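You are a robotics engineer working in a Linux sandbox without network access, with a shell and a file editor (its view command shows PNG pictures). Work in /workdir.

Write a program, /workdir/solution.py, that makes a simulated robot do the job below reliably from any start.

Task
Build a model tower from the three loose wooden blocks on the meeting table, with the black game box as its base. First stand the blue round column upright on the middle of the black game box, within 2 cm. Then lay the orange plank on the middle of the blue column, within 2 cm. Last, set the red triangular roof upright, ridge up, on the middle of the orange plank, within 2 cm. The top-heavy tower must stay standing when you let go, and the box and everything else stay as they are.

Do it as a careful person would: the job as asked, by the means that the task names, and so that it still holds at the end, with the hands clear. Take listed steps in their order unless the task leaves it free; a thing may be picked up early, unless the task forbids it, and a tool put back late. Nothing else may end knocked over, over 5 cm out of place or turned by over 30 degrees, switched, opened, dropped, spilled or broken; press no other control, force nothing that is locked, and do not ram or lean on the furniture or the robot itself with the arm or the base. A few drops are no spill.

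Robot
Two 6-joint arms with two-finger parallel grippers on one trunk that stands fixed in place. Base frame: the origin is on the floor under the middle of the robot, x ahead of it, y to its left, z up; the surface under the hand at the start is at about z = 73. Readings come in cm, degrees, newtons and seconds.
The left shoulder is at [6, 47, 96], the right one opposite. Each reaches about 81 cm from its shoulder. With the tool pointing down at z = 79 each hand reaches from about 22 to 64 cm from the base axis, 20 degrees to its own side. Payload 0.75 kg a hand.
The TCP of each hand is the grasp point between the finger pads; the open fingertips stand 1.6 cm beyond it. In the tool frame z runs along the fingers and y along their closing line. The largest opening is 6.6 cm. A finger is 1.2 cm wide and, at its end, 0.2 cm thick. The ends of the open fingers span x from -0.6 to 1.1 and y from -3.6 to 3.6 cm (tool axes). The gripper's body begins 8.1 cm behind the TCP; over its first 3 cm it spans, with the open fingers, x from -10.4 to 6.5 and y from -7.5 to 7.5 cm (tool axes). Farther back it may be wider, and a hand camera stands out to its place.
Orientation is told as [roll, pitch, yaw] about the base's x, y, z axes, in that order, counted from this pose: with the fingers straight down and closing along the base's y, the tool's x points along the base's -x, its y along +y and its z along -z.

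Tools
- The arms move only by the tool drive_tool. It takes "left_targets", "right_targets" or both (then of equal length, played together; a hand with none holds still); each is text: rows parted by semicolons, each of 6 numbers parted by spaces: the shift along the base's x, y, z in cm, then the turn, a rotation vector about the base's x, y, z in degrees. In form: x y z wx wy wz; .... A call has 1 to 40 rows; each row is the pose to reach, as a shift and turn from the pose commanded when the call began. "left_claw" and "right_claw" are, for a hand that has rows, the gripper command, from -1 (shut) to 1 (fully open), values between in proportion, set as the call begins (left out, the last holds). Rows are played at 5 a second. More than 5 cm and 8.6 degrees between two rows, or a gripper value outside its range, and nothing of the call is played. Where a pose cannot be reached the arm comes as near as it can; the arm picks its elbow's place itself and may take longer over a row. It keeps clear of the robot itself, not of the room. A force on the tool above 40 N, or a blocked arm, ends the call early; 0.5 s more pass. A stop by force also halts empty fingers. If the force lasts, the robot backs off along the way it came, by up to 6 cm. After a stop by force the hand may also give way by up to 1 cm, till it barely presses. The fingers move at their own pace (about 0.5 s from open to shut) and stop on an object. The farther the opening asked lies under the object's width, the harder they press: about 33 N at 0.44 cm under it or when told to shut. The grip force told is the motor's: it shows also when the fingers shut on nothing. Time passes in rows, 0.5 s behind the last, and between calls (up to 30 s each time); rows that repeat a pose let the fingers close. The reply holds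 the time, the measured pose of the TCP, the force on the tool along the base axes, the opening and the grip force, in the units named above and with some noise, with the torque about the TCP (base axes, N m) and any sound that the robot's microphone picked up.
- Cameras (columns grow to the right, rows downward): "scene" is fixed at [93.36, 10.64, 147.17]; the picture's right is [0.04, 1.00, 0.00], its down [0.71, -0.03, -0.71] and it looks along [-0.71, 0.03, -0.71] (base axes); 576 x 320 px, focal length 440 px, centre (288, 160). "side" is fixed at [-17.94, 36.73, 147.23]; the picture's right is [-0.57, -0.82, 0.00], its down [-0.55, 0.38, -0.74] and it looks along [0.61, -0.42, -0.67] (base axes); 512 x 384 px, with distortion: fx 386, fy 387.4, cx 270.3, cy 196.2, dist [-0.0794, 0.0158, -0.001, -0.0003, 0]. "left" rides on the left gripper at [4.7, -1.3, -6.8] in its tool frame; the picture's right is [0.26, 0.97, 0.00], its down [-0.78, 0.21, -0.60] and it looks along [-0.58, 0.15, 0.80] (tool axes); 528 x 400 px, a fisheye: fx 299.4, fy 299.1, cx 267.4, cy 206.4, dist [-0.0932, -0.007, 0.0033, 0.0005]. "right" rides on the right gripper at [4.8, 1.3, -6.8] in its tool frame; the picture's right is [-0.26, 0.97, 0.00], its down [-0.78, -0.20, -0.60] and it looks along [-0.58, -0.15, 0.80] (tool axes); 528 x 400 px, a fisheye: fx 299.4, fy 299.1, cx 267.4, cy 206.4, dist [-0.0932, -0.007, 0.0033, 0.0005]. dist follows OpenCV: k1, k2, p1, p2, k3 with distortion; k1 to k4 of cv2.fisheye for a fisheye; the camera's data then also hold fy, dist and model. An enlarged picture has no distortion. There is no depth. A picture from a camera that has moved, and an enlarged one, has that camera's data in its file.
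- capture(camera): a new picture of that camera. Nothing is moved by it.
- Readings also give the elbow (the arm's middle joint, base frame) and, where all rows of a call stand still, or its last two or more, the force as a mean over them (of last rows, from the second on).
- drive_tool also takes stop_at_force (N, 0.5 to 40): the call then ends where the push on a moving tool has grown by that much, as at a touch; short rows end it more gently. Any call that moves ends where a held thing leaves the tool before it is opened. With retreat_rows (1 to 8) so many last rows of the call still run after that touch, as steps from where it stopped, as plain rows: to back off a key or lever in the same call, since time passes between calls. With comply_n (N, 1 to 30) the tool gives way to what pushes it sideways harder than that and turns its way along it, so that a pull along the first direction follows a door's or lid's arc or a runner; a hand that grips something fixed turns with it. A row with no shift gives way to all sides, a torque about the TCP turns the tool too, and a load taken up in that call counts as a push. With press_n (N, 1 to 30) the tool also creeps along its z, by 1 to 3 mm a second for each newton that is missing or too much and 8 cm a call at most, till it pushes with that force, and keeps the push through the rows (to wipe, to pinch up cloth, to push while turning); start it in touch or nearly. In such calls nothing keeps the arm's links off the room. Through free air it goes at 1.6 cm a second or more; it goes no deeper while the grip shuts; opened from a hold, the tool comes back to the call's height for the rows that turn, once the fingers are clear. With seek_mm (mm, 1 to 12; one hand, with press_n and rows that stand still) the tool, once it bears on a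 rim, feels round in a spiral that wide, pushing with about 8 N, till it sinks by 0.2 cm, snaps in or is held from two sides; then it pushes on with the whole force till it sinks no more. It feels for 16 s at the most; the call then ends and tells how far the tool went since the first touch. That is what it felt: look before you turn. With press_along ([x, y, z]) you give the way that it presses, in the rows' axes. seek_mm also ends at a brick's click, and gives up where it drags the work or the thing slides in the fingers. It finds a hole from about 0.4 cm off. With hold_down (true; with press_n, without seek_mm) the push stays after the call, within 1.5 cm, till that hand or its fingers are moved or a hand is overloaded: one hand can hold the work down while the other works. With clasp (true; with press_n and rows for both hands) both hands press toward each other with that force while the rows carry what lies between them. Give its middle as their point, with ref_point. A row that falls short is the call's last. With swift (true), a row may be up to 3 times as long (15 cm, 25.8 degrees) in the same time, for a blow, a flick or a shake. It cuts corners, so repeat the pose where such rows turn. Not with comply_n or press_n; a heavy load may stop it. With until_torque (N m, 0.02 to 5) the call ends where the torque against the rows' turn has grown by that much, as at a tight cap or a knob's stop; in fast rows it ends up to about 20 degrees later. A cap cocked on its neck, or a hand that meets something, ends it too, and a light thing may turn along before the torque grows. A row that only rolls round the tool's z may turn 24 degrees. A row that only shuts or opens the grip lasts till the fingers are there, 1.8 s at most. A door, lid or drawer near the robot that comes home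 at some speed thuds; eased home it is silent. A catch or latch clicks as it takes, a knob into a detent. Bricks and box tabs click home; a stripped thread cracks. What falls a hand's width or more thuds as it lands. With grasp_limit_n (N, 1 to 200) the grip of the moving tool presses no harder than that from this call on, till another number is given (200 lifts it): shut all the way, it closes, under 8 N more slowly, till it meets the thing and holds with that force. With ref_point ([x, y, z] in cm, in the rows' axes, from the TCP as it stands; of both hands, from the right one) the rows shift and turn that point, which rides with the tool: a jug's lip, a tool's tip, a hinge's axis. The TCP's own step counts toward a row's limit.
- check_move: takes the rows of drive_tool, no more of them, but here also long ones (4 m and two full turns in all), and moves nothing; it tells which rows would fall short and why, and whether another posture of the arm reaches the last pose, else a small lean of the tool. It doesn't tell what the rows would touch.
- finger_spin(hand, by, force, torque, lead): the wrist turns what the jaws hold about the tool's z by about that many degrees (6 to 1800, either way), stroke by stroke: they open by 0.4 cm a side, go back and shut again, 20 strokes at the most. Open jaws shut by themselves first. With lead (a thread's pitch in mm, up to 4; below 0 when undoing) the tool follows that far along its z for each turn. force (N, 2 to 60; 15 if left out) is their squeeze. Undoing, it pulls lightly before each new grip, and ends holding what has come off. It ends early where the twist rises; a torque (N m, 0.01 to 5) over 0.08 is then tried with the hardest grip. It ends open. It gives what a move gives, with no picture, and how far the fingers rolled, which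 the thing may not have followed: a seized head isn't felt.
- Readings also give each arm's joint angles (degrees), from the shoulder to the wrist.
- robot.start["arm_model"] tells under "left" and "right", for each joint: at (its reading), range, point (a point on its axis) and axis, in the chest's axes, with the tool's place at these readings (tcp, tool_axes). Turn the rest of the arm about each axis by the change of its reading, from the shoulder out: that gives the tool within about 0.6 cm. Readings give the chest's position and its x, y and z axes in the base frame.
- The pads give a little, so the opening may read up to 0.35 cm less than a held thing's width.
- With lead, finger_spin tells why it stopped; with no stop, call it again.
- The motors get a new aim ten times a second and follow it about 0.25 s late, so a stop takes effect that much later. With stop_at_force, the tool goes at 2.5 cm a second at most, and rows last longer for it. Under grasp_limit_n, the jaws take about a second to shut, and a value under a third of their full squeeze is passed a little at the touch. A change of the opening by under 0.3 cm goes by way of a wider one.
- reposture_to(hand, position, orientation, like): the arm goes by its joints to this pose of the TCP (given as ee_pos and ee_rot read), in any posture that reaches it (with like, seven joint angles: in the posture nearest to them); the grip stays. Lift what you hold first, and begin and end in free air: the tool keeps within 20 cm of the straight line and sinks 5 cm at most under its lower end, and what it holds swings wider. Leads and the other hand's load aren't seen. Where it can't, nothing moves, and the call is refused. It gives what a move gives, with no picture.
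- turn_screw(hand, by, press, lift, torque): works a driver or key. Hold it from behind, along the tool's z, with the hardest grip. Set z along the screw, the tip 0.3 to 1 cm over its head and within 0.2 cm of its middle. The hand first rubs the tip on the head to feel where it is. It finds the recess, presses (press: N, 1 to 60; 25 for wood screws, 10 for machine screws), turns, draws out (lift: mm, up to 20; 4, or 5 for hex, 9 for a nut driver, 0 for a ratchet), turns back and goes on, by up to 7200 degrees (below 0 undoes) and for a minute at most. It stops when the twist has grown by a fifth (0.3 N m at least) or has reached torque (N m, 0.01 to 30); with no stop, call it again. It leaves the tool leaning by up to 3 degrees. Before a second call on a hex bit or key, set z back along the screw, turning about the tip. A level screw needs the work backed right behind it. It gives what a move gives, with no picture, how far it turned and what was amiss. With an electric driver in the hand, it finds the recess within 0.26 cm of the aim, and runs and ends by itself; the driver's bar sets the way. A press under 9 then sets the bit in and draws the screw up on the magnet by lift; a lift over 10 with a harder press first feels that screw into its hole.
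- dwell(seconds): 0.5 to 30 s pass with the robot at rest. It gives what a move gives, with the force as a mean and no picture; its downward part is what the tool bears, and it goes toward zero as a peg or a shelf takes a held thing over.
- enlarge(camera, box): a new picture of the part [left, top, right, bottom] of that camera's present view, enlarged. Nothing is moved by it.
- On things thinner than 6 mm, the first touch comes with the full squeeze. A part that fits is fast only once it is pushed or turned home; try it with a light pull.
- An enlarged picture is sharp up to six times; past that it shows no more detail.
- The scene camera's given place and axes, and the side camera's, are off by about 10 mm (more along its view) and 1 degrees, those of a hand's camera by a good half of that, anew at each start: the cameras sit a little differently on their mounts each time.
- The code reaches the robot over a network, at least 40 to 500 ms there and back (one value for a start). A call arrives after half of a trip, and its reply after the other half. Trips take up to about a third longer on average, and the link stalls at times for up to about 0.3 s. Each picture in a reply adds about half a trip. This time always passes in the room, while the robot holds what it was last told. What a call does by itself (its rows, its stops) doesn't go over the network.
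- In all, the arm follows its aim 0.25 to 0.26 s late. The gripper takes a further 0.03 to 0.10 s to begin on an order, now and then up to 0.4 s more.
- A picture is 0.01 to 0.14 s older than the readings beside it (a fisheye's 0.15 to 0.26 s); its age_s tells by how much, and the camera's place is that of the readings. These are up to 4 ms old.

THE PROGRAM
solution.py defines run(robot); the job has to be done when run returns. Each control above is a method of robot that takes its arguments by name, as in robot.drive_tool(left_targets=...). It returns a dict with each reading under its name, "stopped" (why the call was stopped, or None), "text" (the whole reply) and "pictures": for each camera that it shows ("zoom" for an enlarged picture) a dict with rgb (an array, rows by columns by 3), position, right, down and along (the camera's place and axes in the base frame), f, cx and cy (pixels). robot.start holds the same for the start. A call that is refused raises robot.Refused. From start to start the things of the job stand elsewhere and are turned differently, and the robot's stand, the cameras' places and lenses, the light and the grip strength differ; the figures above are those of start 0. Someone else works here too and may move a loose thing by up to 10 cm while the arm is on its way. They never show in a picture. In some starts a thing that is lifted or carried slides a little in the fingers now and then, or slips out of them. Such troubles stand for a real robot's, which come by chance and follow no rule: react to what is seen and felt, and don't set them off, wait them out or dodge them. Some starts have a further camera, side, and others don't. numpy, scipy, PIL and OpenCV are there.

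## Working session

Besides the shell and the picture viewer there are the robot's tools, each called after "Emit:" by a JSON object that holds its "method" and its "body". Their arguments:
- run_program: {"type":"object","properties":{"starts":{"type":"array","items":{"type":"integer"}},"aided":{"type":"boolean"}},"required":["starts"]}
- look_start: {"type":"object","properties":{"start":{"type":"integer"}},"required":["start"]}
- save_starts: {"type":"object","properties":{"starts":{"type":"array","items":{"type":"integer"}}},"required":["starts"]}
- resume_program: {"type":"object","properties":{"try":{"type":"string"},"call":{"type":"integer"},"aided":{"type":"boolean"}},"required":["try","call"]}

Start 0 reads:
clock: 0.0
left_ee_pos: [43.36, 38.68, 96.93]
left_ee_rot: [0.2, 0.6, -0.1]
left_ft_force: [-0.6, 0.2, 0.0]
left_wrist_torque: [-0.04, 0.03, 0.02]
left_grip_width: 6.61
left_gripper_force: 0.0
left_joint angles: [12.6, 7.1, 0.0, 98.6, -0.1, 75.0, 12.4]
left_elbow: [15.42, 44.9, 124.99]
right_ee_pos: [35.35, -1.47, 99.82]
right_ee_rot: [-0.7, 0.5, 0.1]
right_ft_force: [1.3, 2.2, 0.3]
right_wrist_torque: [-0.03, 0.02, 0.03]
right_grip_width: 6.61
right_gripper_force: 0.0
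right_joint angles: [57.2, 44.2, 0.0, 33.5, 0.0, 103.2, 57.0]
right_elbow: [19.58, -25.79, 113.38]
chest position: [0.02, -0.01, 96.01]
chest axes: [[1.0, 0.0, 0.0], [0.0, 1.0, 0.0], [0.0, 0.0, 1.0]]
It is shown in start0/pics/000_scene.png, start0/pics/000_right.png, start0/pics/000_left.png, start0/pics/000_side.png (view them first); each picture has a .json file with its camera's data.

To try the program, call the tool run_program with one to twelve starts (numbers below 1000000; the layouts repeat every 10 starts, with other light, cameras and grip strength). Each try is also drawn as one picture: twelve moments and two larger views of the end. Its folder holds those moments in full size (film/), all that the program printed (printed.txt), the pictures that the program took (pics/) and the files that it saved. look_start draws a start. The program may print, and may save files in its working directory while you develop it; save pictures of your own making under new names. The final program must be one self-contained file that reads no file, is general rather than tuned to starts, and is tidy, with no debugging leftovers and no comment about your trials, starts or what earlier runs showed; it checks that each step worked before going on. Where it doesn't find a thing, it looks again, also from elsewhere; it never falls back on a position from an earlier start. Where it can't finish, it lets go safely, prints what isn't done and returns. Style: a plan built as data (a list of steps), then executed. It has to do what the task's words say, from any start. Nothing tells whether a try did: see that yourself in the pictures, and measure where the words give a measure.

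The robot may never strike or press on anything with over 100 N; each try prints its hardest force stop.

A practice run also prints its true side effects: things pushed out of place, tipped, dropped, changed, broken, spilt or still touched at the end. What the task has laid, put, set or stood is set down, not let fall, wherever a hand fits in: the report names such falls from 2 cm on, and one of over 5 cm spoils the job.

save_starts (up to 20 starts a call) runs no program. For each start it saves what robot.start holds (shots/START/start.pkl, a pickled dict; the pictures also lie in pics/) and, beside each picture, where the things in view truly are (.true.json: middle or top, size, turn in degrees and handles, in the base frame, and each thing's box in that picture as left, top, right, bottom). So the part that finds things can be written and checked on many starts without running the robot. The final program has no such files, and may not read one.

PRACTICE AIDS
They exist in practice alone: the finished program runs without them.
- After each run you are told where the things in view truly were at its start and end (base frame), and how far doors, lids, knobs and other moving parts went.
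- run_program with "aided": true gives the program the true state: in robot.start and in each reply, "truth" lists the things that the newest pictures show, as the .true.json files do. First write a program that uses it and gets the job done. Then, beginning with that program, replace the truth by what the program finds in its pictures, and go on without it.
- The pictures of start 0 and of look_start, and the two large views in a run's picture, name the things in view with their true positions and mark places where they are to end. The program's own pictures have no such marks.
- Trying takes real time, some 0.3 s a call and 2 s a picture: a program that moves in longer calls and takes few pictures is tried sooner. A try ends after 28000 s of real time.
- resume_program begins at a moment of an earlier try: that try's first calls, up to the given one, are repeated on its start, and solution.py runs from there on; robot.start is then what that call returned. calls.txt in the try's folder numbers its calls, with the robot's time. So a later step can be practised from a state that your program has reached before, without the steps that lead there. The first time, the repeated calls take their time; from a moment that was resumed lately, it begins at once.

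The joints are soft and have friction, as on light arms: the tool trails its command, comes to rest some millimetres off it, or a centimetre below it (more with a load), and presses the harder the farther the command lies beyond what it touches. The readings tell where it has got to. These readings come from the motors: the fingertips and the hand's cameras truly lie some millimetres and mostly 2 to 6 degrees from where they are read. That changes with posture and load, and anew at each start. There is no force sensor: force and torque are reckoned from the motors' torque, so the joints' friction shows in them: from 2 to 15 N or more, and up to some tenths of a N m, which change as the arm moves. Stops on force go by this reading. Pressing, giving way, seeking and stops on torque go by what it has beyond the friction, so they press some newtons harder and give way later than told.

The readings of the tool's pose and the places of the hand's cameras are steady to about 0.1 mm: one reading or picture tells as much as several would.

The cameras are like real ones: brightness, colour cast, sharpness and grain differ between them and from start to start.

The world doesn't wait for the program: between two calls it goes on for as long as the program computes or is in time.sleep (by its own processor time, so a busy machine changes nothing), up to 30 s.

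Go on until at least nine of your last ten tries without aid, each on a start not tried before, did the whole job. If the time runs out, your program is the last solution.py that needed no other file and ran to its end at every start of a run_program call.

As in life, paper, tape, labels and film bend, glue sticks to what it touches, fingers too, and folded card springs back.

```bash
cd /workdir; ls -laR . | head -50; cat start0/pics/*.json; nproc; free -g; python3 -c "import numpy, scipy, cv2, PIL, sys; print(sys.version, numpy.__version__, scipy.__version__, cv2.__version__, PIL.__version__)"
```

```text
.:
total 16
drwxr-xr-x  4 agent agent 4096 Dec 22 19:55 .
drwxr-xr-x 22 root  root  4096 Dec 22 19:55 ..
drwxr-xr-x  2 agent agent 4096 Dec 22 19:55 pics
drwxr-xr-x  3 agent agent 4096 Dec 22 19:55 start0

./pics:
total 8
drwxr-xr-x 2 agent agent 4096 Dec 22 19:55 .
drwxr-xr-x 4 agent agent 4096 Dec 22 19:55 ..

./start0:
total 12
drwxr-xr-x 3 agent agent 4096 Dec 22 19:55 .
drwxr-xr-x 4 agent agent 4096 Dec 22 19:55 ..
drwxr-xr-x 2 agent agent 4096 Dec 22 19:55 pics

./start0/pics:
total 1212
drwxr-xr-x 2 agent agent   4096 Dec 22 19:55 .
drwxr-xr-x 3 agent agent   4096 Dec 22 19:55 ..
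-rw-r--r-- 1 agent agent    271 Jan  1  1970 000_left.json
-rw-r--r-- 1 agent agent 271122 Jan  1  1970 000_left.png
-rw-r--r-- 1 agent agent    272 Jan  1  1970 000_right.json
-rw-r--r-- 1 agent agent 307860 Jan  1  1970 000_right.png
-rw-r--r-- 1 agent agent    195 Jan  1  1970 000_scene.json
-rw-r--r-- 1 agent agent 323620 Jan  1  1970 000_scene.png
-rw-r--r-- 1 agent agent    277 Jan  1  1970 000_side.json
-rw-r--r-- 1 agent agent 300119 Jan  1  1970 000_side.png
{"position": [38.71, 37.32, 103.73], "right": [-0.2543, 0.9671, 0.005], "down": [0.7823, 0.2026, 0.5891], "along": [0.5686, 0.1537, -0.8081], "f": 299.4, "cx": 267.4, "cy": 206.4, "fy": 299.1, "dist": [-0.0932, -0.007, 0.0033, 0.0005], "model": "fisheye", "age_s": 0.189}{"position": [30.65, -0.14, 106.63], "right": [0.2533, 0.9672, -0.0153], "down": [0.7804, -0.195, 0.594], "along": [0.5716, -0.1624, -0.8043], "f": 299.4, "cx": 267.4, "cy": 206.4, "fy": 299.1, "dist": [-0.0932, -0.007, 0.0033, 0.0005], "model": "fisheye", "age_s": 0.211}{"position": [93.36, 10.64, 147.17], "right": [0.0426, 0.9991, 0.0], "down": [0.7062, -0.0301, -0.7074], "along": [-0.7068, 0.0301, -0.7068], "f": 439.6, "cx": 288.0, "cy": 160.0, "age_s": 0.045}{"position": [-17.94, 36.73, 147.23], "right": [-0.5669, -0.8238, 0.0], "down": [-0.5497, 0.3782, -0.7449], "along": [0.6136, -0.4222, -0.6672], "f": 386.0, "cx": 270.3, "cy": 196.2, "fy": 387.4, "dist": [-0.0794, 0.0158, -0.001, -0.0003, 0], "model": "radial", "age_s": 0.026}2
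               total        used        free      shared  buff/cache   available
Mem:               3           0           3           0           0           3
Swap:              0           0           0
3.13.15 (main, Aug  5 2026, 12:25:43) [GCC 15.3.0] 2.3.5 1.16.1 4.12.0 12.3.0
```

View /workdir/start0/pics/000_scene.png

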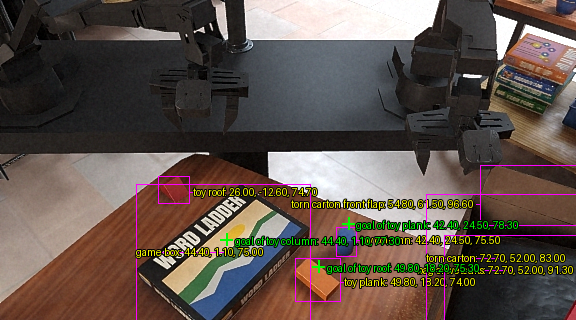

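View /workdir/start0/pics/000_right.png

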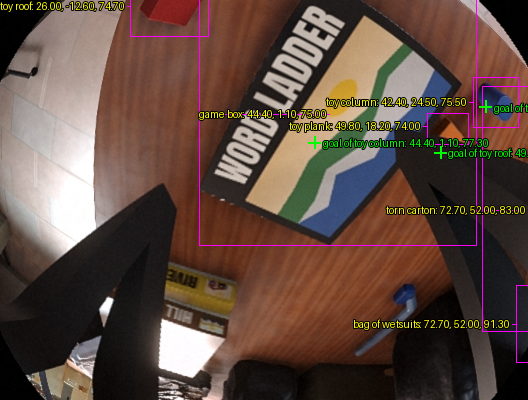

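View /workdir/start0/pics/000_left.png

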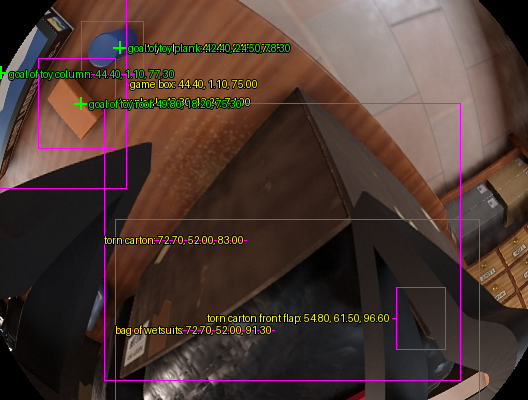

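View /workdir/start0/pics/000_side.png

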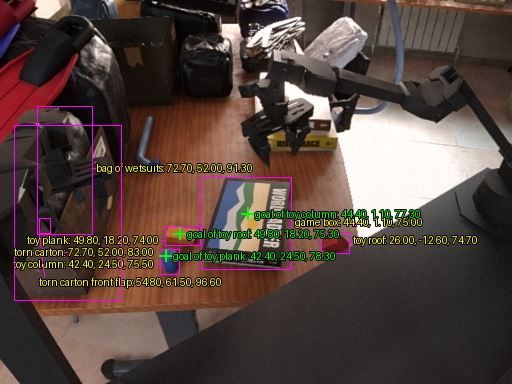

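Emit:
{"method": "save_starts", "body": {"starts": [0,1,2,3,4,5,6,7,8,9,10,11,12,13,14,15,16,17,18,19]}}

```text
shots/0: start.pkl, pics/000_scene.true.json, pics/000_right.true.json, pics/000_left.true.json, pics/000_side.true.json
shots/1: start.pkl, pics/000_scene.true.json, pics/000_right.true.json, pics/000_left.true.json, pics/000_side.true.json
shots/2: start.pkl, pics/000_scene.true.json, pics/000_right.true.json, pics/000_left.true.json, pics/000_side.true.json
shots/3: start.pkl, pics/000_scene.true.json, pics/000_right.true.json, pics/000_left.true.json, pics/000_side.true.json
shots/4: start.pkl, pics/000_scene.true.json, pics/000_right.true.json, pics/000_left.true.json, pics/000_side.true.json
shots/5: start.pkl, pics/000_scene.true.json, pics/000_right.true.json, pics/000_left.true.json, pics/000_side.true.json
shots/6: start.pkl, pics/000_scene.true.json, pics/000_right.true.json, pics/000_left.true.json, pics/000_side.true.json
shots/7: start.pkl, pics/000_scene.true.json, pics/000_right.true.json, pics/000_left.true.json, pics/000_side.true.json
shots/8: start.pkl, pics/000_scene.true.json, pics/000_right.true.json, pics/000_left.true.json, pics/000_side.true.json
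shots/9: start.pkl, pics/000_scene.true.json, pics/000_right.true.json, pics/000_left.true.json, pics/000_side.true.json
shots/10: start.pkl, pics/000_scene.true.json, pics/000_right.true.json, pics/000_left.true.json, pics/000_side.true.json
shots/11: start.pkl, pics/000_scene.true.json, pics/000_right.true.json, pics/000_left.true.json, pics/000_side.true.json
shots/12: start.pkl, pics/000_scene.true.json, pics/000_right.true.json, pics/000_left.true.json, pics/000_side.true.json
shots/13: start.pkl, pics/000_scene.true.json, pics/000_right.true.json, pics/000_left.true.json, pics/000_side.true.json
shots/14: start.pkl, pics/000_scene.true.json, pics/000_right.true.json, pics/000_left.true.json, pics/000_side.true.json
shots/15: start.pkl, pics/000_scene.true.json, pics/000_right.true.json, pics/000_left.true.json, pics/000_side.true.json
shots/16: start.pkl, pics/000_scene.true.json, pics/000_right.true.json, pics/000_left.true.json, pics/000_side.true.json
shots/17: start.pkl, pics/000_scene.true.json, pics/000_right.true.json, pics/000_left.true.json, pics/000_side.true.json
shots/18: start.pkl, pics/000_scene.true.json, pics/000_right.true.json, pics/000_left.true.json, pics/000_side.true.json
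shots/19: start.pkl, pics/000_scene.true.json, pics/000_right.true.json, pics/000_left.true.json, pics/000_side.true.json
```

```bash
cd /workdir; ls shots/0 shots/0/pics shots/1/pics; cat shots/0/pics/000_scene.true.json; echo; python3 -c "
import pickle
s=pickle.load(open('shots/0/start.pkl','rb'))
for k,v in s.items():
    if k=='pictures':
        for c,p in v.items():
            print(c,{a:(b if a!='rgb' else b.shape) for a,b in p.items()})
    else: print(k,repr(v))
"
```

```text
shots/0:
pics
start.pkl

shots/0/pics:
000_left.json
000_left.png
000_left.true.json
000_right.json
000_right.png
000_right.true.json
000_scene.json
000_scene.png
000_scene.true.json
000_side.json
000_side.png
000_side.true.json

shots/1/pics:
000_left.json
000_left.png
000_left.true.json
000_right.json
000_right.png
000_right.true.json
000_scene.json
000_scene.png
000_scene.true.json
000_side.json
000_side.png
000_side.true.json
{"time_s": 0.0, "things": [{"name": "toy column", "centre": [42.4, 24.5, 75.5], "size": [3.6, 3.6, 5.0], "yaw": 152.0, "tilt": 0, "foot_top_z": [73.0, 78.0], "box": [336, 227, 356, 256]}, {"name": "game box", "centre": [44.4, 1.1, 75.0], "size": [28.0, 19.0, 4.0], "yaw": 140.0, "tilt": 0, "foot_top_z": [73.0, 77.0], "box": [136, 184, 310, 320]}, {"name": "toy plank", "centre": [49.8, 18.2, 74.0], "size": [8.0, 4.0, 2.0], "yaw": -135.0, "tilt": 0, "foot_top_z": [73.0, 75.0], "box": [295, 258, 340, 301]}, {"name": "toy roof", "centre": [26.0, -12.6, 74.7], "size": [7.0, 4.0, 3.5], "yaw": -135.0, "tilt": 0, "foot_top_z": [73.0, 76.5], "box": [158, 176, 189, 203]}, {"name": "torn carton front flap", "centre": [54.8, 61.5, 96.6], "handles": [[54.5, 61.7, 98.4]], "moves": "turns", "axis": [-0.47, -0.88, 0.0], "pivot": [55.2, 61.3, 93.7], "now": 100.0, "shut_open": [0.0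, 130.0], "box": [480, 165, 576, 225]}, {"name": "bag of wetsuits", "centre": [72.7, 52.0, 91.3], "size": [36.9, 36.9, 35.7], "yaw": -118.0, "tilt": 0, "foot_top_z": [73.4, 109.1], "box": [444, 235, 576, 320]}, {"name": "torn carton", "centre": [72.7, 52.0, 83.0], "size": [40.0, 40.0, 20.0], "yaw": -118.0, "tilt": 0, "foot_top_z": [73.0, 93.0], "box": [426, 194, 576, 320]}]}
stopped None
text 'clock: 0.0\nleft_ee_pos: [43.36, 38.68, 96.93]\nleft_ee_rot: [0.2, 0.6, -0.1]\nleft_ft_force: [-0.6, 0.2, 0.0]\nleft_wrist_torque: [-0.04, 0.03, 0.02]\nleft_grip_width: 6.61\nleft_gripper_force: 0.0\nleft_joint angles: [12.6, 7.1, 0.0, 98.6, -0.1, 75.0, 12.4]\nleft_elbow: [15.42, 44.9, 124.99]\nright_ee_pos: [35.35, -1.47, 99.82]\nright_ee_rot: [-0.7, 0.5, 0.1]\nright_ft_force: [1.3, 2.2, 0.3]\nright_wrist_torque: [-0.03, 0.02, 0.03]\nright_grip_width: 6.61\nright_gripper_force: 0.0\nright_joint angles: [57.2, 44.2, 0.0, 33.5, 0.0, 103.2, 57.0]\nright_elbow: [19.58, -25.79, 113.38]\nchest position: [0.02, -0.01, 96.01]\nchest axes: [[1.0, 0.0, 0.0], [0.0, 1.0, 0.0], [0.0, 0.0, 1.0]]'
clock 0.0
left_ee_pos [43.36, 38.68, 96.93]
left_ee_rot [0.2, 0.6, -0.1]
left_ft_force [-0.6, 0.2, 0.0]
left_wrist_torque [-0.04, 0.03, 0.02]
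left_grip_width 6.61
left_gripper_force 0.0
left_joint angles [12.6, 7.1, 0.0, 98.6, -0.1, 75.0, 12.4]
left_elbow [15.42, 44.9, 124.99]
right_ee_pos [35.35, -1.47, 99.82]
right_ee_rot [-0.7, 0.5, 0.1]
right_ft_force [1.3, 2.2, 0.3]
right_wrist_torque [-0.03, 0.02, 0.03]
right_grip_width 6.61
right_gripper_force 0.0
right_joint angles [57.2, 44.2, 0.0, 33.5, 0.0, 103.2, 57.0]
right_elbow [19.58, -25.79, 113.38]
chest position [0.02, -0.01, 96.01]
chest axes [[1.0, 0.0, 0.0], [0.0, 1.0, 0.0], [0.0, 0.0, 1.0]]
scene {'position': array([ 93.36,  10.64, 147.17]), 'right': array([0.0426, 0.9991, 0.    ]), 'down': array([ 0.7062, -0.0301, -0.7074]), 'along': array([-0.7068,  0.0301, -0.7068]), 'f': 439.6, 'cx': 288.0, 'cy': 160.0, 'age_s': 0.045, 'rgb': (320, 576, 3)}
right {'position': array([ 30.65,  -0.14, 106.63]), 'right': array([ 0.2533,  0.9672, -0.0153]), 'down': array([ 0.7804, -0.195 ,  0.594 ]), 'along': array([ 0.5716, -0.1624, -0.8043]), 'f': 299.4, 'cx': 267.4, 'cy': 206.4, 'fy': 299.1, 'dist': array([-0.0932, -0.007 ,  0.0033,  0.0005]), 'model': 'fisheye', 'age_s': 0.211, 'rgb': (400, 528, 3)}
left {'position': array([ 38.71,  37.32, 103.73]), 'right': array([-0.2543,  0.9671,  0.005 ]), 'down': array([0.7823, 0.2026, 0.5891]), 'along': array([ 0.5686,  0.1537, -0.8081]), 'f': 299.4, 'cx': 267.4, 'cy': 206.4, 'fy': 299.1, 'dist': array([-0.0932, -0.007 ,  0.0033,  0.0005]), 'model': 'fisheye', 'age_s': 0.189, 'rgb': (400, 528, 3)}
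side {'position': array([-17.94,  36.73, 147.23]), 'right': array([-0.5669, -0.8238,  0.    ]), 'down': array([-0.5497,  0.3782, -0.7449]), 'along': array([ 0.6136, -0.4222, -0.6672]), 'f': 386.0, 'cx': 270.3, 'cy': 196.2, 'fy': 387.4, 'dist': array([-0.0794,  0.0158, -0.001 , -0.0003,  0.    ]), 'model': 'radial', 'age_s': 0.026, 'rgb': (384, 512, 3)}
arm_model {'left': {'at': [12.57, 7.13, 0.0, 98.58, -0.06, 75.0, 12.43], 'range': [[-175.0, 175.0], [-104.0, 70.0], [0.0, 0.0], [2.0, 178.0], [-175.0, 175.0], [-105.0, 126.0], [-175.0, 175.0]], 'point': [[6.0, 47.0, -4.8], [6.0, 47.0, 0.0], [6.0, 47.0, 0.0], [15.4, 44.9, 29.03], [34.19, 40.71, 23.61], [43.59, 38.62, 20.91], [43.46, 38.66, 10.43]], 'axis': [[0.0, 0.0, -1.0], [0.2176, 0.976, 0.0], [0.0, 0.0, 0.0], [0.2176, 0.976, 0.0], [-0.9396, 0.2095, 0.2708], [0.2179, 0.976, 0.0011], [0.0118, -0.0037, 0.9999]], 'slides': [False, False, False, False, False, False, False], 'tcp': [43.36, 38.69, 0.93], 'tool_axes': [[-0.9999, 0.0018, 0.0111], [0.0019, 1.0, 0.0037], [-0.011, 0.0037, -0.9999]]}, 'right': {'at': [57.2, 44.15, 0.0, 33.53, 0.02, 103.21, 57.01], 'range': [[-175.0, 175.0], [-104.0, 70.0], [0.0, 0.0], [2.0, 178.0], [-175.0, 175.0], [-105.0, 126.0], [-175.0, 175.0]], 'point': [[6.0, -47.0, -4.81], [6.0, -47.0, 0.0], [6.0, -47.0, 0.0], [19.64, -25.84, 17.38], [30.22, -9.42, 21.64], [35.51, -1.21, 23.78], [35.42, -1.34, 13.3]], 'axis': [[0.0, 0.0, 1.0], [-0.8405, 0.5418, 0.0], [0.0, 0.0, 0.0], [-0.8405, 0.5418, 0.0], [0.5293, 0.8212, 0.2134], [-0.8406, 0.5417, 0.0003], [-0.0087, -0.0128, -0.9999]], 'slides': [False, False, False, False, False, False, False], 'tcp': [35.35, -1.47, 3.81], 'tool_axes': [[-1.0, -0.0024, 0.0079], [-0.0025, 0.9999, -0.0128], [-0.0079, -0.0128, -0.9999]]}}
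```

```bash
cd /workdir; cat > lib_dev.py <<'E'
import pickle, json, glob, numpy as np
def load(n):
    s=pickle.load(open(f'shots/{n}/start.pkl','rb'))
    T={}
    for f in glob.glob(f'shots/{n}/pics/*.true.json'):
        for t in json.load(open(f))['things']:
            T[t['name']]=t
    return s,T
E
python3 -c "
from lib_dev import *
for n in range(20):
    s,T=load(n)
    print('==',n,list(s['pictures']),s['left_ee_pos'],s['left_ee_rot'],s['right_ee_pos'],s['right_ee_rot'],s['chest position'], s['pictures']['scene']['position'], s['pictures']['scene']['along'],s['pictures']['scene']['f'],s['pictures']['scene']['rgb'].shape,s['pictures']['left']['rgb'].shape,s['pictures']['left'].get('model'),s['pictures']['left']['f'])
    for k,t in T.items():
        print('   ',k,t.get('centre'),t.get('size'),t.get('yaw'),t.get('tilt'),t.get('foot_top_z'))
"
```

```text
== 0 ['scene', 'right', 'left', 'side'] [43.36, 38.68, 96.93] [0.2, 0.6, -0.1] [35.35, -1.47, 99.82] [-0.7, 0.5, 0.1] [0.02, -0.01, 96.01] [ 93.36  10.64 147.17] [-0.7068  0.0301 -0.7068] 439.6 (320, 576, 3) (400, 528, 3) fisheye 299.4
    toy column [42.4, 24.5, 75.5] [3.6, 3.6, 5.0] 152.0 0 [73.0, 78.0]
    game box [44.4, 1.1, 75.0] [28.0, 19.0, 4.0] 140.0 0 [73.0, 77.0]
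    toy plank [49.8, 18.2, 74.0] [8.0, 4.0, 2.0] -135.0 0 [73.0, 75.0]
    toy roof [26.0, -12.6, 74.7] [7.0, 4.0, 3.5] -135.0 0 [73.0, 76.5]
    torn carton front flap [54.8, 61.5, 96.6] None None None None
    bag of wetsuits [72.7, 52.0, 91.3] [36.9, 36.9, 35.7] -118.0 0 [73.4, 109.1]
    torn carton [72.7, 52.0, 83.0] [40.0, 40.0, 20.0] -118.0 0 [73.0, 93.0]
== 1 ['scene', 'right', 'left', 'side'] [39.27, 24.15, 96.5] [0.4, 0.6, -0.1] [33.68, -10.67, 103.2] [-0.5, 0.4, 0.0] [-0.01, 0.0, 95.99] [ 35.74 -75.54 133.13] [-0.1206  0.8323 -0.5411] 439.6 (320, 576, 3) (400, 528, 3) fisheye 299.4
    toy column [43.4, 6.8, 75.5] [3.6, 3.6, 5.0] -172.0 0 [73.0, 78.0]
    game box [52.3, -6.1, 75.0] [28.0, 19.0, 4.0] -135.0 0 [73.0, 77.0]
    toy plank [52.6, 17.1, 74.0] [8.0, 4.0, 2.0] -135.0 0 [73.0, 75.0]
    toy roof [25.5, -14.7, 74.7] [7.0, 4.0, 3.5] -135.0 0 [73.0, 76.5]
    torn carton front flap [54.8, 61.5, 96.6] None None None None
== 2 ['scene', 'right', 'left', 'side'] [33.7, 10.95, 101.4] [0.6, 0.4, 0.1] [32.73, -13.52, 105.54] [-0.6, 0.4, 0.1] [0.01, -0.01, 96.0] [ 92.69 -20.02 152.66] [-0.6295  0.2214 -0.7448] 421.7 (320, 576, 3) (400, 528, 3) fisheye 299.4
    toy column [52.5, 4.0, 75.5] [3.6, 3.6, 5.0] -135.0 0 [73.0, 78.0]
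    game box [49.5, -12.0, 75.0] [28.0, 19.0, 4.0] 132.0 0 [73.0, 77.0]
    toy plank [55.2, 13.2, 74.0] [8.0, 4.0, 2.0] -135.0 0 [73.0, 75.0]
    toy roof [28.8, -15.8, 74.7] [7.0, 4.0, 3.5] -135.0 0 [73.0, 76.5]
== 3 ['scene', 'right', 'left', 'side'] [40.26, 33.7, 102.82] [0.2, 0.6, 0.0] [28.62, -4.37, 104.25] [-0.6, 0.3, 0.1] [-0.01, -0.0, 95.99] [ 90.53  16.02 150.27] [-0.6547 -0.0871 -0.7508] 341.5 (320, 576, 3) (400, 528, 3) fisheye 299.4
    toy column [43.9, 34.0, 75.5] [3.6, 3.6, 5.0] 121.0 0 [73.0, 78.0]
    game box [51.3, 0.1, 75.0] [28.0, 19.0, 4.0] -31.0 0 [73.0, 77.0]
    toy plank [59.9, 18.7, 74.0] [8.0, 4.0, 2.0] -135.0 0 [73.0, 75.0]
    toy roof [25.0, -10.3, 74.7] [7.0, 4.0, 3.5] -135.0 0 [73.0, 76.5]
    torn carton front flap [54.8, 61.5, 96.6] None None None None
    bag of wetsuits [72.7, 52.0, 91.3] [36.9, 36.9, 35.7] -118.0 0 [73.4, 109.1]
    torn carton [72.7, 52.0, 83.0] [40.0, 40.0, 20.0] -118.0 0 [73.0, 93.0]
== 4 ['scene', 'right', 'left', 'side'] [28.72, 4.35, 104.73] [0.6, 0.3, -0.1] [34.56, -23.58, 105.63] [-0.4, 0.4, 0.0] [0.0, 0.01, 96.0] [ 95.11  31.21 132.12] [-0.6666 -0.5098 -0.5438] 439.6 (320, 576, 3) (400, 528, 3) fisheye 299.4
    toy column [46.4, 7.5, 75.5] [3.6, 3.6, 5.0] 27.0 0 [73.0, 78.0]
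    game box [42.2, -18.9, 75.0] [28.0, 19.0, 4.0] 94.0 0 [73.0, 77.0]
    toy plank [67.3, -20.8, 74.0] [8.0, 4.0, 2.0] 180.0 0 [73.0, 75.0]
    toy roof [24.4, -19.4, 74.7] [7.0, 4.0, 3.5] 180.0 0 [73.0, 76.5]
== 5 ['scene', 'right', 'left', 'side'] [38.91, 33.86, 96.1] [0.3, 0.5, -0.1] [34.83, -6.25, 97.98] [-0.7, 0.5, 0.0] [0.0, 0.0, 96.01] [ 76.24 -43.72 140.28] [-0.5741  0.5364 -0.6186] 439.6 (320, 576, 3) (400, 528, 3) fisheye 299.4
    toy column [42.2, 23.0, 75.5] [3.6, 3.6, 5.0] 50.0 0 [73.0, 78.0]
    game box [36.2, 6.5, 75.0] [28.0, 19.0, 4.0] 127.0 0 [73.0, 77.0]
    toy plank [55.2, 18.5, 74.0] [8.0, 4.0, 2.0] -135.0 0 [73.0, 75.0]
    toy roof [25.7, -17.3, 74.7] [7.0, 4.0, 3.5] -135.0 0 [73.0, 76.5]
    torn carton front flap [51.2, 58.0, 96.6] None None None None
    bag of wetsuits [69.2, 48.5, 91.3] [36.9, 36.9, 35.7] -118.0 0 [73.4, 109.1]
    torn carton [69.2, 48.5, 83.0] [40.0, 40.0, 20.0] -118.0 0 [73.0, 93.0]
== 6 ['scene', 'right', 'left', 'side'] [45.8, 34.52, 102.37] [0.1, 0.5, -0.1] [34.9, -5.63, 96.78] [-0.7, 0.5, 0.1] [-0.0, -0.01, 96.0] [ 97.06 -88.46 149.53] [-0.498   0.694  -0.5199] 439.6 (320, 576, 3) (400, 528, 3) fisheye 299.4
    toy column [50.3, 21.8, 75.5] [3.6, 3.6, 5.0] 86.0 0 [73.0, 78.0]
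    game box [51.8, -3.8, 75.0] [28.0, 19.0, 4.0] -56.0 0 [73.0, 77.0]
    toy plank [63.6, 18.2, 74.0] [8.0, 4.0, 2.0] -135.0 0 [73.0, 75.0]
    toy roof [29.0, -17.8, 74.7] [7.0, 4.0, 3.5] -135.0 0 [73.0, 76.5]
    torn carton front flap [61.8, 54.5, 96.6] None None None None
    bag of wetsuits [79.8, 44.9, 91.3] [36.9, 36.9, 35.7] -118.0 0 [73.4, 109.1]
    torn carton [79.8, 44.9, 83.0] [40.0, 40.0, 20.0] -118.0 0 [73.0, 93.0]
== 7 ['scene', 'right', 'left', 'side'] [39.75, 39.16, 103.55] [0.2, 0.5, -0.1] [28.68, 3.55, 92.78] [-0.9, 0.4, 0.2] [-0.01, 0.02, 96.01] [ 84.53 -18.87 154.97] [-0.4923  0.353  -0.7956] 409.8 (320, 576, 3) (400, 528, 3) fisheye 299.4
    toy column [50.3, 32.6, 75.5] [3.6, 3.6, 5.0] 63.0 0 [73.0, 78.0]
    game box [51.8, 4.6, 75.0] [28.0, 19.0, 4.0] 14.0 0 [73.0, 77.0]
    toy plank [42.6, 33.4, 74.0] [8.0, 4.0, 2.0] -135.0 0 [73.0, 75.0]
    toy roof [21.5, -3.0, 74.7] [7.0, 4.0, 3.5] -135.0 0 [73.0, 76.5]
    torn carton front flap [54.8, 61.5, 96.6] None None None None
    bag of wetsuits [72.7, 52.0, 91.3] [36.9, 36.9, 35.7] -118.0 0 [73.4, 109.1]
    torn carton [72.7, 52.0, 83.0] [40.0, 40.0, 20.0] -118.0 0 [73.0, 93.0]
== 8 ['scene', 'right', 'left', 'side'] [33.56, 11.26, 101.58] [0.5, 0.4, 0.0] [42.51, -26.77, 96.91] [-0.4, 0.6, 0.1] [0.01, -0.0, 96.0] [ 70.72  51.49 134.93] [-0.3734 -0.7425 -0.5561] 439.6 (320, 576, 3) (400, 528, 3) fisheye 299.4
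    toy column [45.2, 5.9, 75.5] [3.6, 3.6, 5.0] 13.0 0 [73.0, 78.0]
    game box [39.3, -54.3, 75.6] [37.0, 27.0, 5.2] -77.0 0 [73.0, 78.2]
    toy plank [67.2, -14.5, 74.0] [8.0, 4.0, 2.0] -180.0 0 [73.0, 75.0]
    toy roof [22.4, -20.9, 74.7] [7.0, 4.0, 3.5] -180.0 0 [73.0, 76.5]
== 9 ['scene', 'right', 'left', 'side'] [37.92, 24.19, 98.24] [0.4, 0.5, 0.0] [33.81, -10.45, 101.04] [-0.5, 0.4, 0.2] [0.0, 0.0, 96.0] [ 40.45 -67.97 138.2 ] [-0.2356  0.7338 -0.6372] 344.3 (320, 576, 3) (400, 528, 3) fisheye 299.4
    toy column [39.6, 25.6, 75.5] [3.6, 3.6, 5.0] 147.0 0 [73.0, 78.0]
    game box [41.3, -9.2, 75.0] [28.0, 19.0, 4.0] -135.0 0 [73.0, 77.0]
    toy plank [47.7, 14.5, 74.0] [8.0, 4.0, 2.0] -135.0 0 [73.0, 75.0]
    toy roof [29.8, -31.0, 74.7] [7.0, 4.0, 3.5] -135.0 0 [73.0, 76.5]
    torn carton front flap [51.2, 50.9, 96.6] None None None None
    bag of wetsuits [69.2, 41.4, 91.3] [36.9, 36.9, 35.7] -118.0 0 [73.4, 109.1]
    torn carton [69.2, 41.4, 83.0] [40.0, 40.0, 20.0] -118.0 0 [73.0, 93.0]
== 10 ['scene', 'right', 'left', 'side'] [46.99, 33.85, 99.11] [0.3, 0.8, -0.1] [35.3, -2.69, 102.23] [-0.7, 0.4, 0.1] [0.02, -0.01, 96.02] [ 95.58 -17.36 138.09] [-0.7306  0.2951 -0.6158] 439.6 (320, 576, 3) (400, 528, 3) fisheye 299.4
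    toy column [42.4, 24.5, 75.5] [3.6, 3.6, 5.0] 152.0 0 [73.0, 78.0]
    game box [44.4, 1.1, 75.0] [28.0, 19.0, 4.0] 140.0 0 [73.0, 77.0]
    toy plank [49.8, 18.2, 74.0] [8.0, 4.0, 2.0] -135.0 0 [73.0, 75.0]
    toy roof [26.0, -12.6, 74.7] [7.0, 4.0, 3.5] -135.0 0 [73.0, 76.5]
    torn carton front flap [54.8, 61.5, 96.6] None None None None
    bag of wetsuits [72.7, 52.0, 91.3] [36.9, 36.9, 35.7] -118.0 0 [73.4, 109.1]
    torn carton [72.7, 52.0, 83.0] [40.0, 40.0, 20.0] -118.0 0 [73.0, 93.0]
    swim fin [84.8, 38.9, 108.4] [54.0, 19.0, 6.0] -52.0 22 [96.2, 120.5]
== 11 ['scene', 'right', 'left', 'side'] [32.11, 14.87, 102.83] [0.6, 0.5, -0.1] [33.63, -10.84, 98.07] [-0.5, 0.4, 0.1] [0.0, -0.0, 95.99] [ 90.07 -25.73 148.5 ] [-0.6303  0.309  -0.7122] 439.3 (320, 576, 3) (400, 528, 3) fisheye 299.4
    toy column [43.4, 6.8, 75.5] [3.6, 3.6, 5.0] -172.0 0 [73.0, 78.0]
    game box [52.3, -6.1, 75.0] [28.0, 19.0, 4.0] -135.0 0 [73.0, 77.0]
    toy plank [52.6, 17.1, 74.0] [8.0, 4.0, 2.0] -135.0 0 [73.0, 75.0]
    toy roof [25.5, -14.7, 74.7] [7.0, 4.0, 3.5] -135.0 0 [73.0, 76.5]
== 12 ['scene', 'right', 'left', 'side'] [32.77, 13.53, 105.61] [0.6, 0.4, 0.0] [37.18, -19.07, 98.76] [-0.5, 0.6, 0.1] [0.0, -0.02, 96.03] [ 87.66  41.52 134.7 ] [-0.5698 -0.5452 -0.6149] 384.0 (320, 576, 3) (400, 528, 3) fisheye 299.4
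    toy column [52.5, 4.0, 75.5] [3.6, 3.6, 5.0] -135.0 0 [73.0, 78.0]
    game box [49.5, -12.0, 75.0] [28.0, 19.0, 4.0] 132.0 0 [73.0, 77.0]
    toy plank [55.2, 13.2, 74.0] [8.0, 4.0, 2.0] -135.0 0 [73.0, 75.0]
    toy roof [28.8, -15.8, 74.7] [7.0, 4.0, 3.5] -135.0 0 [73.0, 76.5]
== 13 ['scene', 'right', 'left', 'side'] [37.96, 37.94, 98.88] [0.1, 0.5, 0.0] [28.55, -4.62, 95.7] [-0.7, 0.4, 0.1] [0.01, 0.01, 96.01] [-23.65  32.8  142.58] [ 0.6914 -0.3869 -0.6101] 439.6 (320, 576, 3) (400, 528, 3) fisheye 299.4
    toy column [43.9, 34.0, 75.5] [3.6, 3.6, 5.0] 121.0 0 [73.0, 78.0]
    game box [51.3, 0.1, 75.0] [28.0, 19.0, 4.0] -31.0 0 [73.0, 77.0]
    toy plank [59.9, 18.7, 74.0] [8.0, 4.0, 2.0] -135.0 0 [73.0, 75.0]
    toy roof [25.0, -10.3, 74.7] [7.0, 4.0, 3.5] -135.0 0 [73.0, 76.5]
    torn carton front flap [54.8, 61.5, 96.6] None None None None
    bag of wetsuits [72.7, 52.0, 91.3] [36.9, 36.9, 35.7] -118.0 0 [73.4, 109.1]
    torn carton [72.7, 52.0, 83.0] [40.0, 40.0, 20.0] -118.0 0 [73.0, 93.0]
== 14 ['scene', 'right', 'left', 'side'] [33.89, 10.32, 98.77] [0.5, 0.4, 0.0] [34.24, -28.36, 104.17] [-0.4, 0.4, 0.1] [-0.01, -0.02, 96.02] [ 87.97  58.22 172.06] [-0.4062 -0.5821 -0.7044] 439.6 (320, 576, 3) (400, 528, 3) fisheye 299.4
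    toy column [46.4, 7.5, 75.5] [3.6, 3.6, 5.0] 27.0 0 [73.0, 78.0]
    game box [42.2, -18.9, 75.0] [28.0, 19.0, 4.0] 94.0 0 [73.0, 77.0]
    toy plank [67.3, -20.8, 74.0] [8.0, 4.0, 2.0] 180.0 0 [73.0, 75.0]
    toy roof [24.4, -19.4, 74.7] [7.0, 4.0, 3.5] 180.0 0 [73.0, 76.5]
== 15 ['scene', 'right', 'left', 'side'] [46.31, 36.0, 101.85] [0.3, 0.6, 0.0] [28.27, -6.51, 102.56] [-0.7, 0.3, 0.0] [0.01, 0.0, 95.99] [ 55.39 -39.9  157.4 ] [-0.3455  0.4849 -0.8034] 439.6 (320, 576, 3) (400, 528, 3) fisheye 299.4
    toy column [42.2, 23.0, 75.5] [3.6, 3.6, 5.0] 50.0 0 [73.0, 78.0]
    game box [36.2, 6.5, 75.0] [28.0, 19.0, 4.0] 127.0 0 [73.0, 77.0]
    toy plank [55.2, 18.5, 74.0] [8.0, 4.0, 2.0] -135.0 0 [73.0, 75.0]
    toy roof [25.7, -17.3, 74.7] [7.0, 4.0, 3.5] -135.0 0 [73.0, 76.5]
    torn carton front flap [51.2, 58.0, 96.6] None None None None
    bag of wetsuits [69.2, 48.5, 91.3] [36.9, 36.9, 35.7] -118.0 0 [73.4, 109.1]
    torn carton [69.2, 48.5, 83.0] [40.0, 40.0, 20.0] -118.0 0 [73.0, 93.0]
    swim fin [81.3, 35.3, 108.4] [54.0, 19.0, 6.0] -52.0 22 [96.2, 120.5]
== 16 ['scene', 'right', 'left', 'side'] [44.06, 32.92, 99.37] [0.2, 0.5, 0.0] [34.77, -6.5, 97.16] [-0.6, 0.5, 0.0] [-0.01, -0.01, 95.99] [125.19 -40.99 162.85] [-0.7017  0.3381 -0.6271] 439.6 (320, 576, 3) (400, 528, 3) fisheye 299.4
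    toy column [50.3, 21.8, 75.5] [3.6, 3.6, 5.0] 86.0 0 [73.0, 78.0]
    game box [51.8, -3.8, 75.0] [28.0, 19.0, 4.0] -56.0 0 [73.0, 77.0]
    toy plank [63.6, 18.2, 74.0] [8.0, 4.0, 2.0] -135.0 0 [73.0, 75.0]
    toy roof [29.0, -17.8, 74.7] [7.0, 4.0, 3.5] -135.0 0 [73.0, 76.5]
    torn carton front flap [61.8, 54.5, 96.6] None None None None
    bag of wetsuits [79.8, 44.9, 91.3] [36.9, 36.9, 35.7] -118.0 0 [73.4, 109.1]
    torn carton [79.8, 44.9, 83.0] [40.0, 40.0, 20.0] -118.0 0 [73.0, 93.0]
== 17 ['scene', 'right', 'left', 'side'] [34.54, 36.49, 98.22] [0.2, 0.4, -0.2] [28.9, 0.69, 92.88] [-0.8, 0.4, 0.1] [-0.01, 0.01, 95.99] [ 62.52 -66.78 130.66] [-0.4021  0.7593 -0.5116] 423.3 (320, 576, 3) (400, 528, 3) fisheye 299.4
    toy column [50.3, 32.6, 75.5] [3.6, 3.6, 5.0] 63.0 0 [73.0, 78.0]
    game box [51.8, 4.6, 75.0] [28.0, 19.0, 4.0] 14.0 0 [73.0, 77.0]
    toy plank [42.6, 33.4, 74.0] [8.0, 4.0, 2.0] -135.0 0 [73.0, 75.0]
    toy roof [21.5, -3.0, 74.7] [7.0, 4.0, 3.5] -135.0 0 [73.0, 76.5]
    torn carton front flap [54.8, 61.5, 96.6] None None None None
    bag of wetsuits [72.7, 52.0, 91.3] [36.9, 36.9, 35.7] -118.0 0 [73.4, 109.1]
== 18 ['scene', 'right', 'left', 'side'] [34.33, 8.63, 100.48] [0.6, 0.4, -0.1] [46.1, -34.86, 98.04] [-0.3, 0.6, 0.0] [-0.0, 0.02, 96.0] [ 83.61   8.9  154.91] [-0.5468 -0.2276 -0.8057] 315.0 (320, 576, 3) (400, 528, 3) fisheye 299.4
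    toy column [45.2, 5.9, 75.5] [3.6, 3.6, 5.0] 13.0 0 [73.0, 78.0]
    game box [39.3, -54.3, 75.6] [37.0, 27.0, 5.2] -77.0 0 [73.0, 78.2]
    toy plank [67.2, -14.5, 74.0] [8.0, 4.0, 2.0] -180.0 0 [73.0, 75.0]
    toy roof [22.4, -20.9, 74.7] [7.0, 4.0, 3.5] -180.0 0 [73.0, 76.5]
== 19 ['scene', 'right', 'left', 'side'] [39.01, 28.36, 95.96] [0.4, 0.6, -0.1] [27.57, -8.99, 105.74] [-0.7, 0.3, 0.1] [-0.01, 0.01, 95.99] [ 98.53 -18.18 179.12] [-0.6159  0.1404 -0.7752] 439.6 (320, 576, 3) (400, 528, 3) fisheye 299.4
    toy column [39.6, 25.6, 75.5] [3.6, 3.6, 5.0] 147.0 0 [73.0, 78.0]
    game box [41.3, -9.2, 75.0] [28.0, 19.0, 4.0] -135.0 0 [73.0, 77.0]
    toy plank [47.7, 14.5, 74.0] [8.0, 4.0, 2.0] -135.0 0 [73.0, 75.0]
    toy roof [29.8, -31.0, 74.7] [7.0, 4.0, 3.5] -135.0 0 [73.0, 76.5]
    torn carton front flap [51.2, 50.9, 96.6] None None None None
    bag of wetsuits [69.2, 41.4, 91.3] [36.9, 36.9, 35.7] -118.0 0 [73.4, 109.1]
    torn carton [69.2, 41.4, 83.0] [40.0, 40.0, 20.0] -118.0 0 [73.0, 93.0]
```

```bash
cd /workdir; mkdir -p view; python3 -c "
from lib_dev import *
import cv2
for g in range(5):
    rows=[]
    for n in range(g*4,g*4+4):
        s,T=load(n)
        ims=[]
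        for c in ['scene','right','left','side']:
            if c in s['pictures']:
                im=s['pictures'][c]['rgb']
                h=360; im=cv2.resize(im,(int(im.shape[1]*h/im.shape[0]),h))
                im=im.copy(); cv2.putText(im,f'{n} {c}',(5,20),0,0.7,(0,255,0),2)
                ims.append(im)
        r=np.hstack(ims); r=np.pad(r,((0,0),(0,max(0,2100-r.shape[1])),(0,0)))[:,:2100]
        rows.append(r)
    cv2.imwrite(f'view/g{g}.png',np.vstack(rows)[...,::-1])
"
```

```text
(no output)
```

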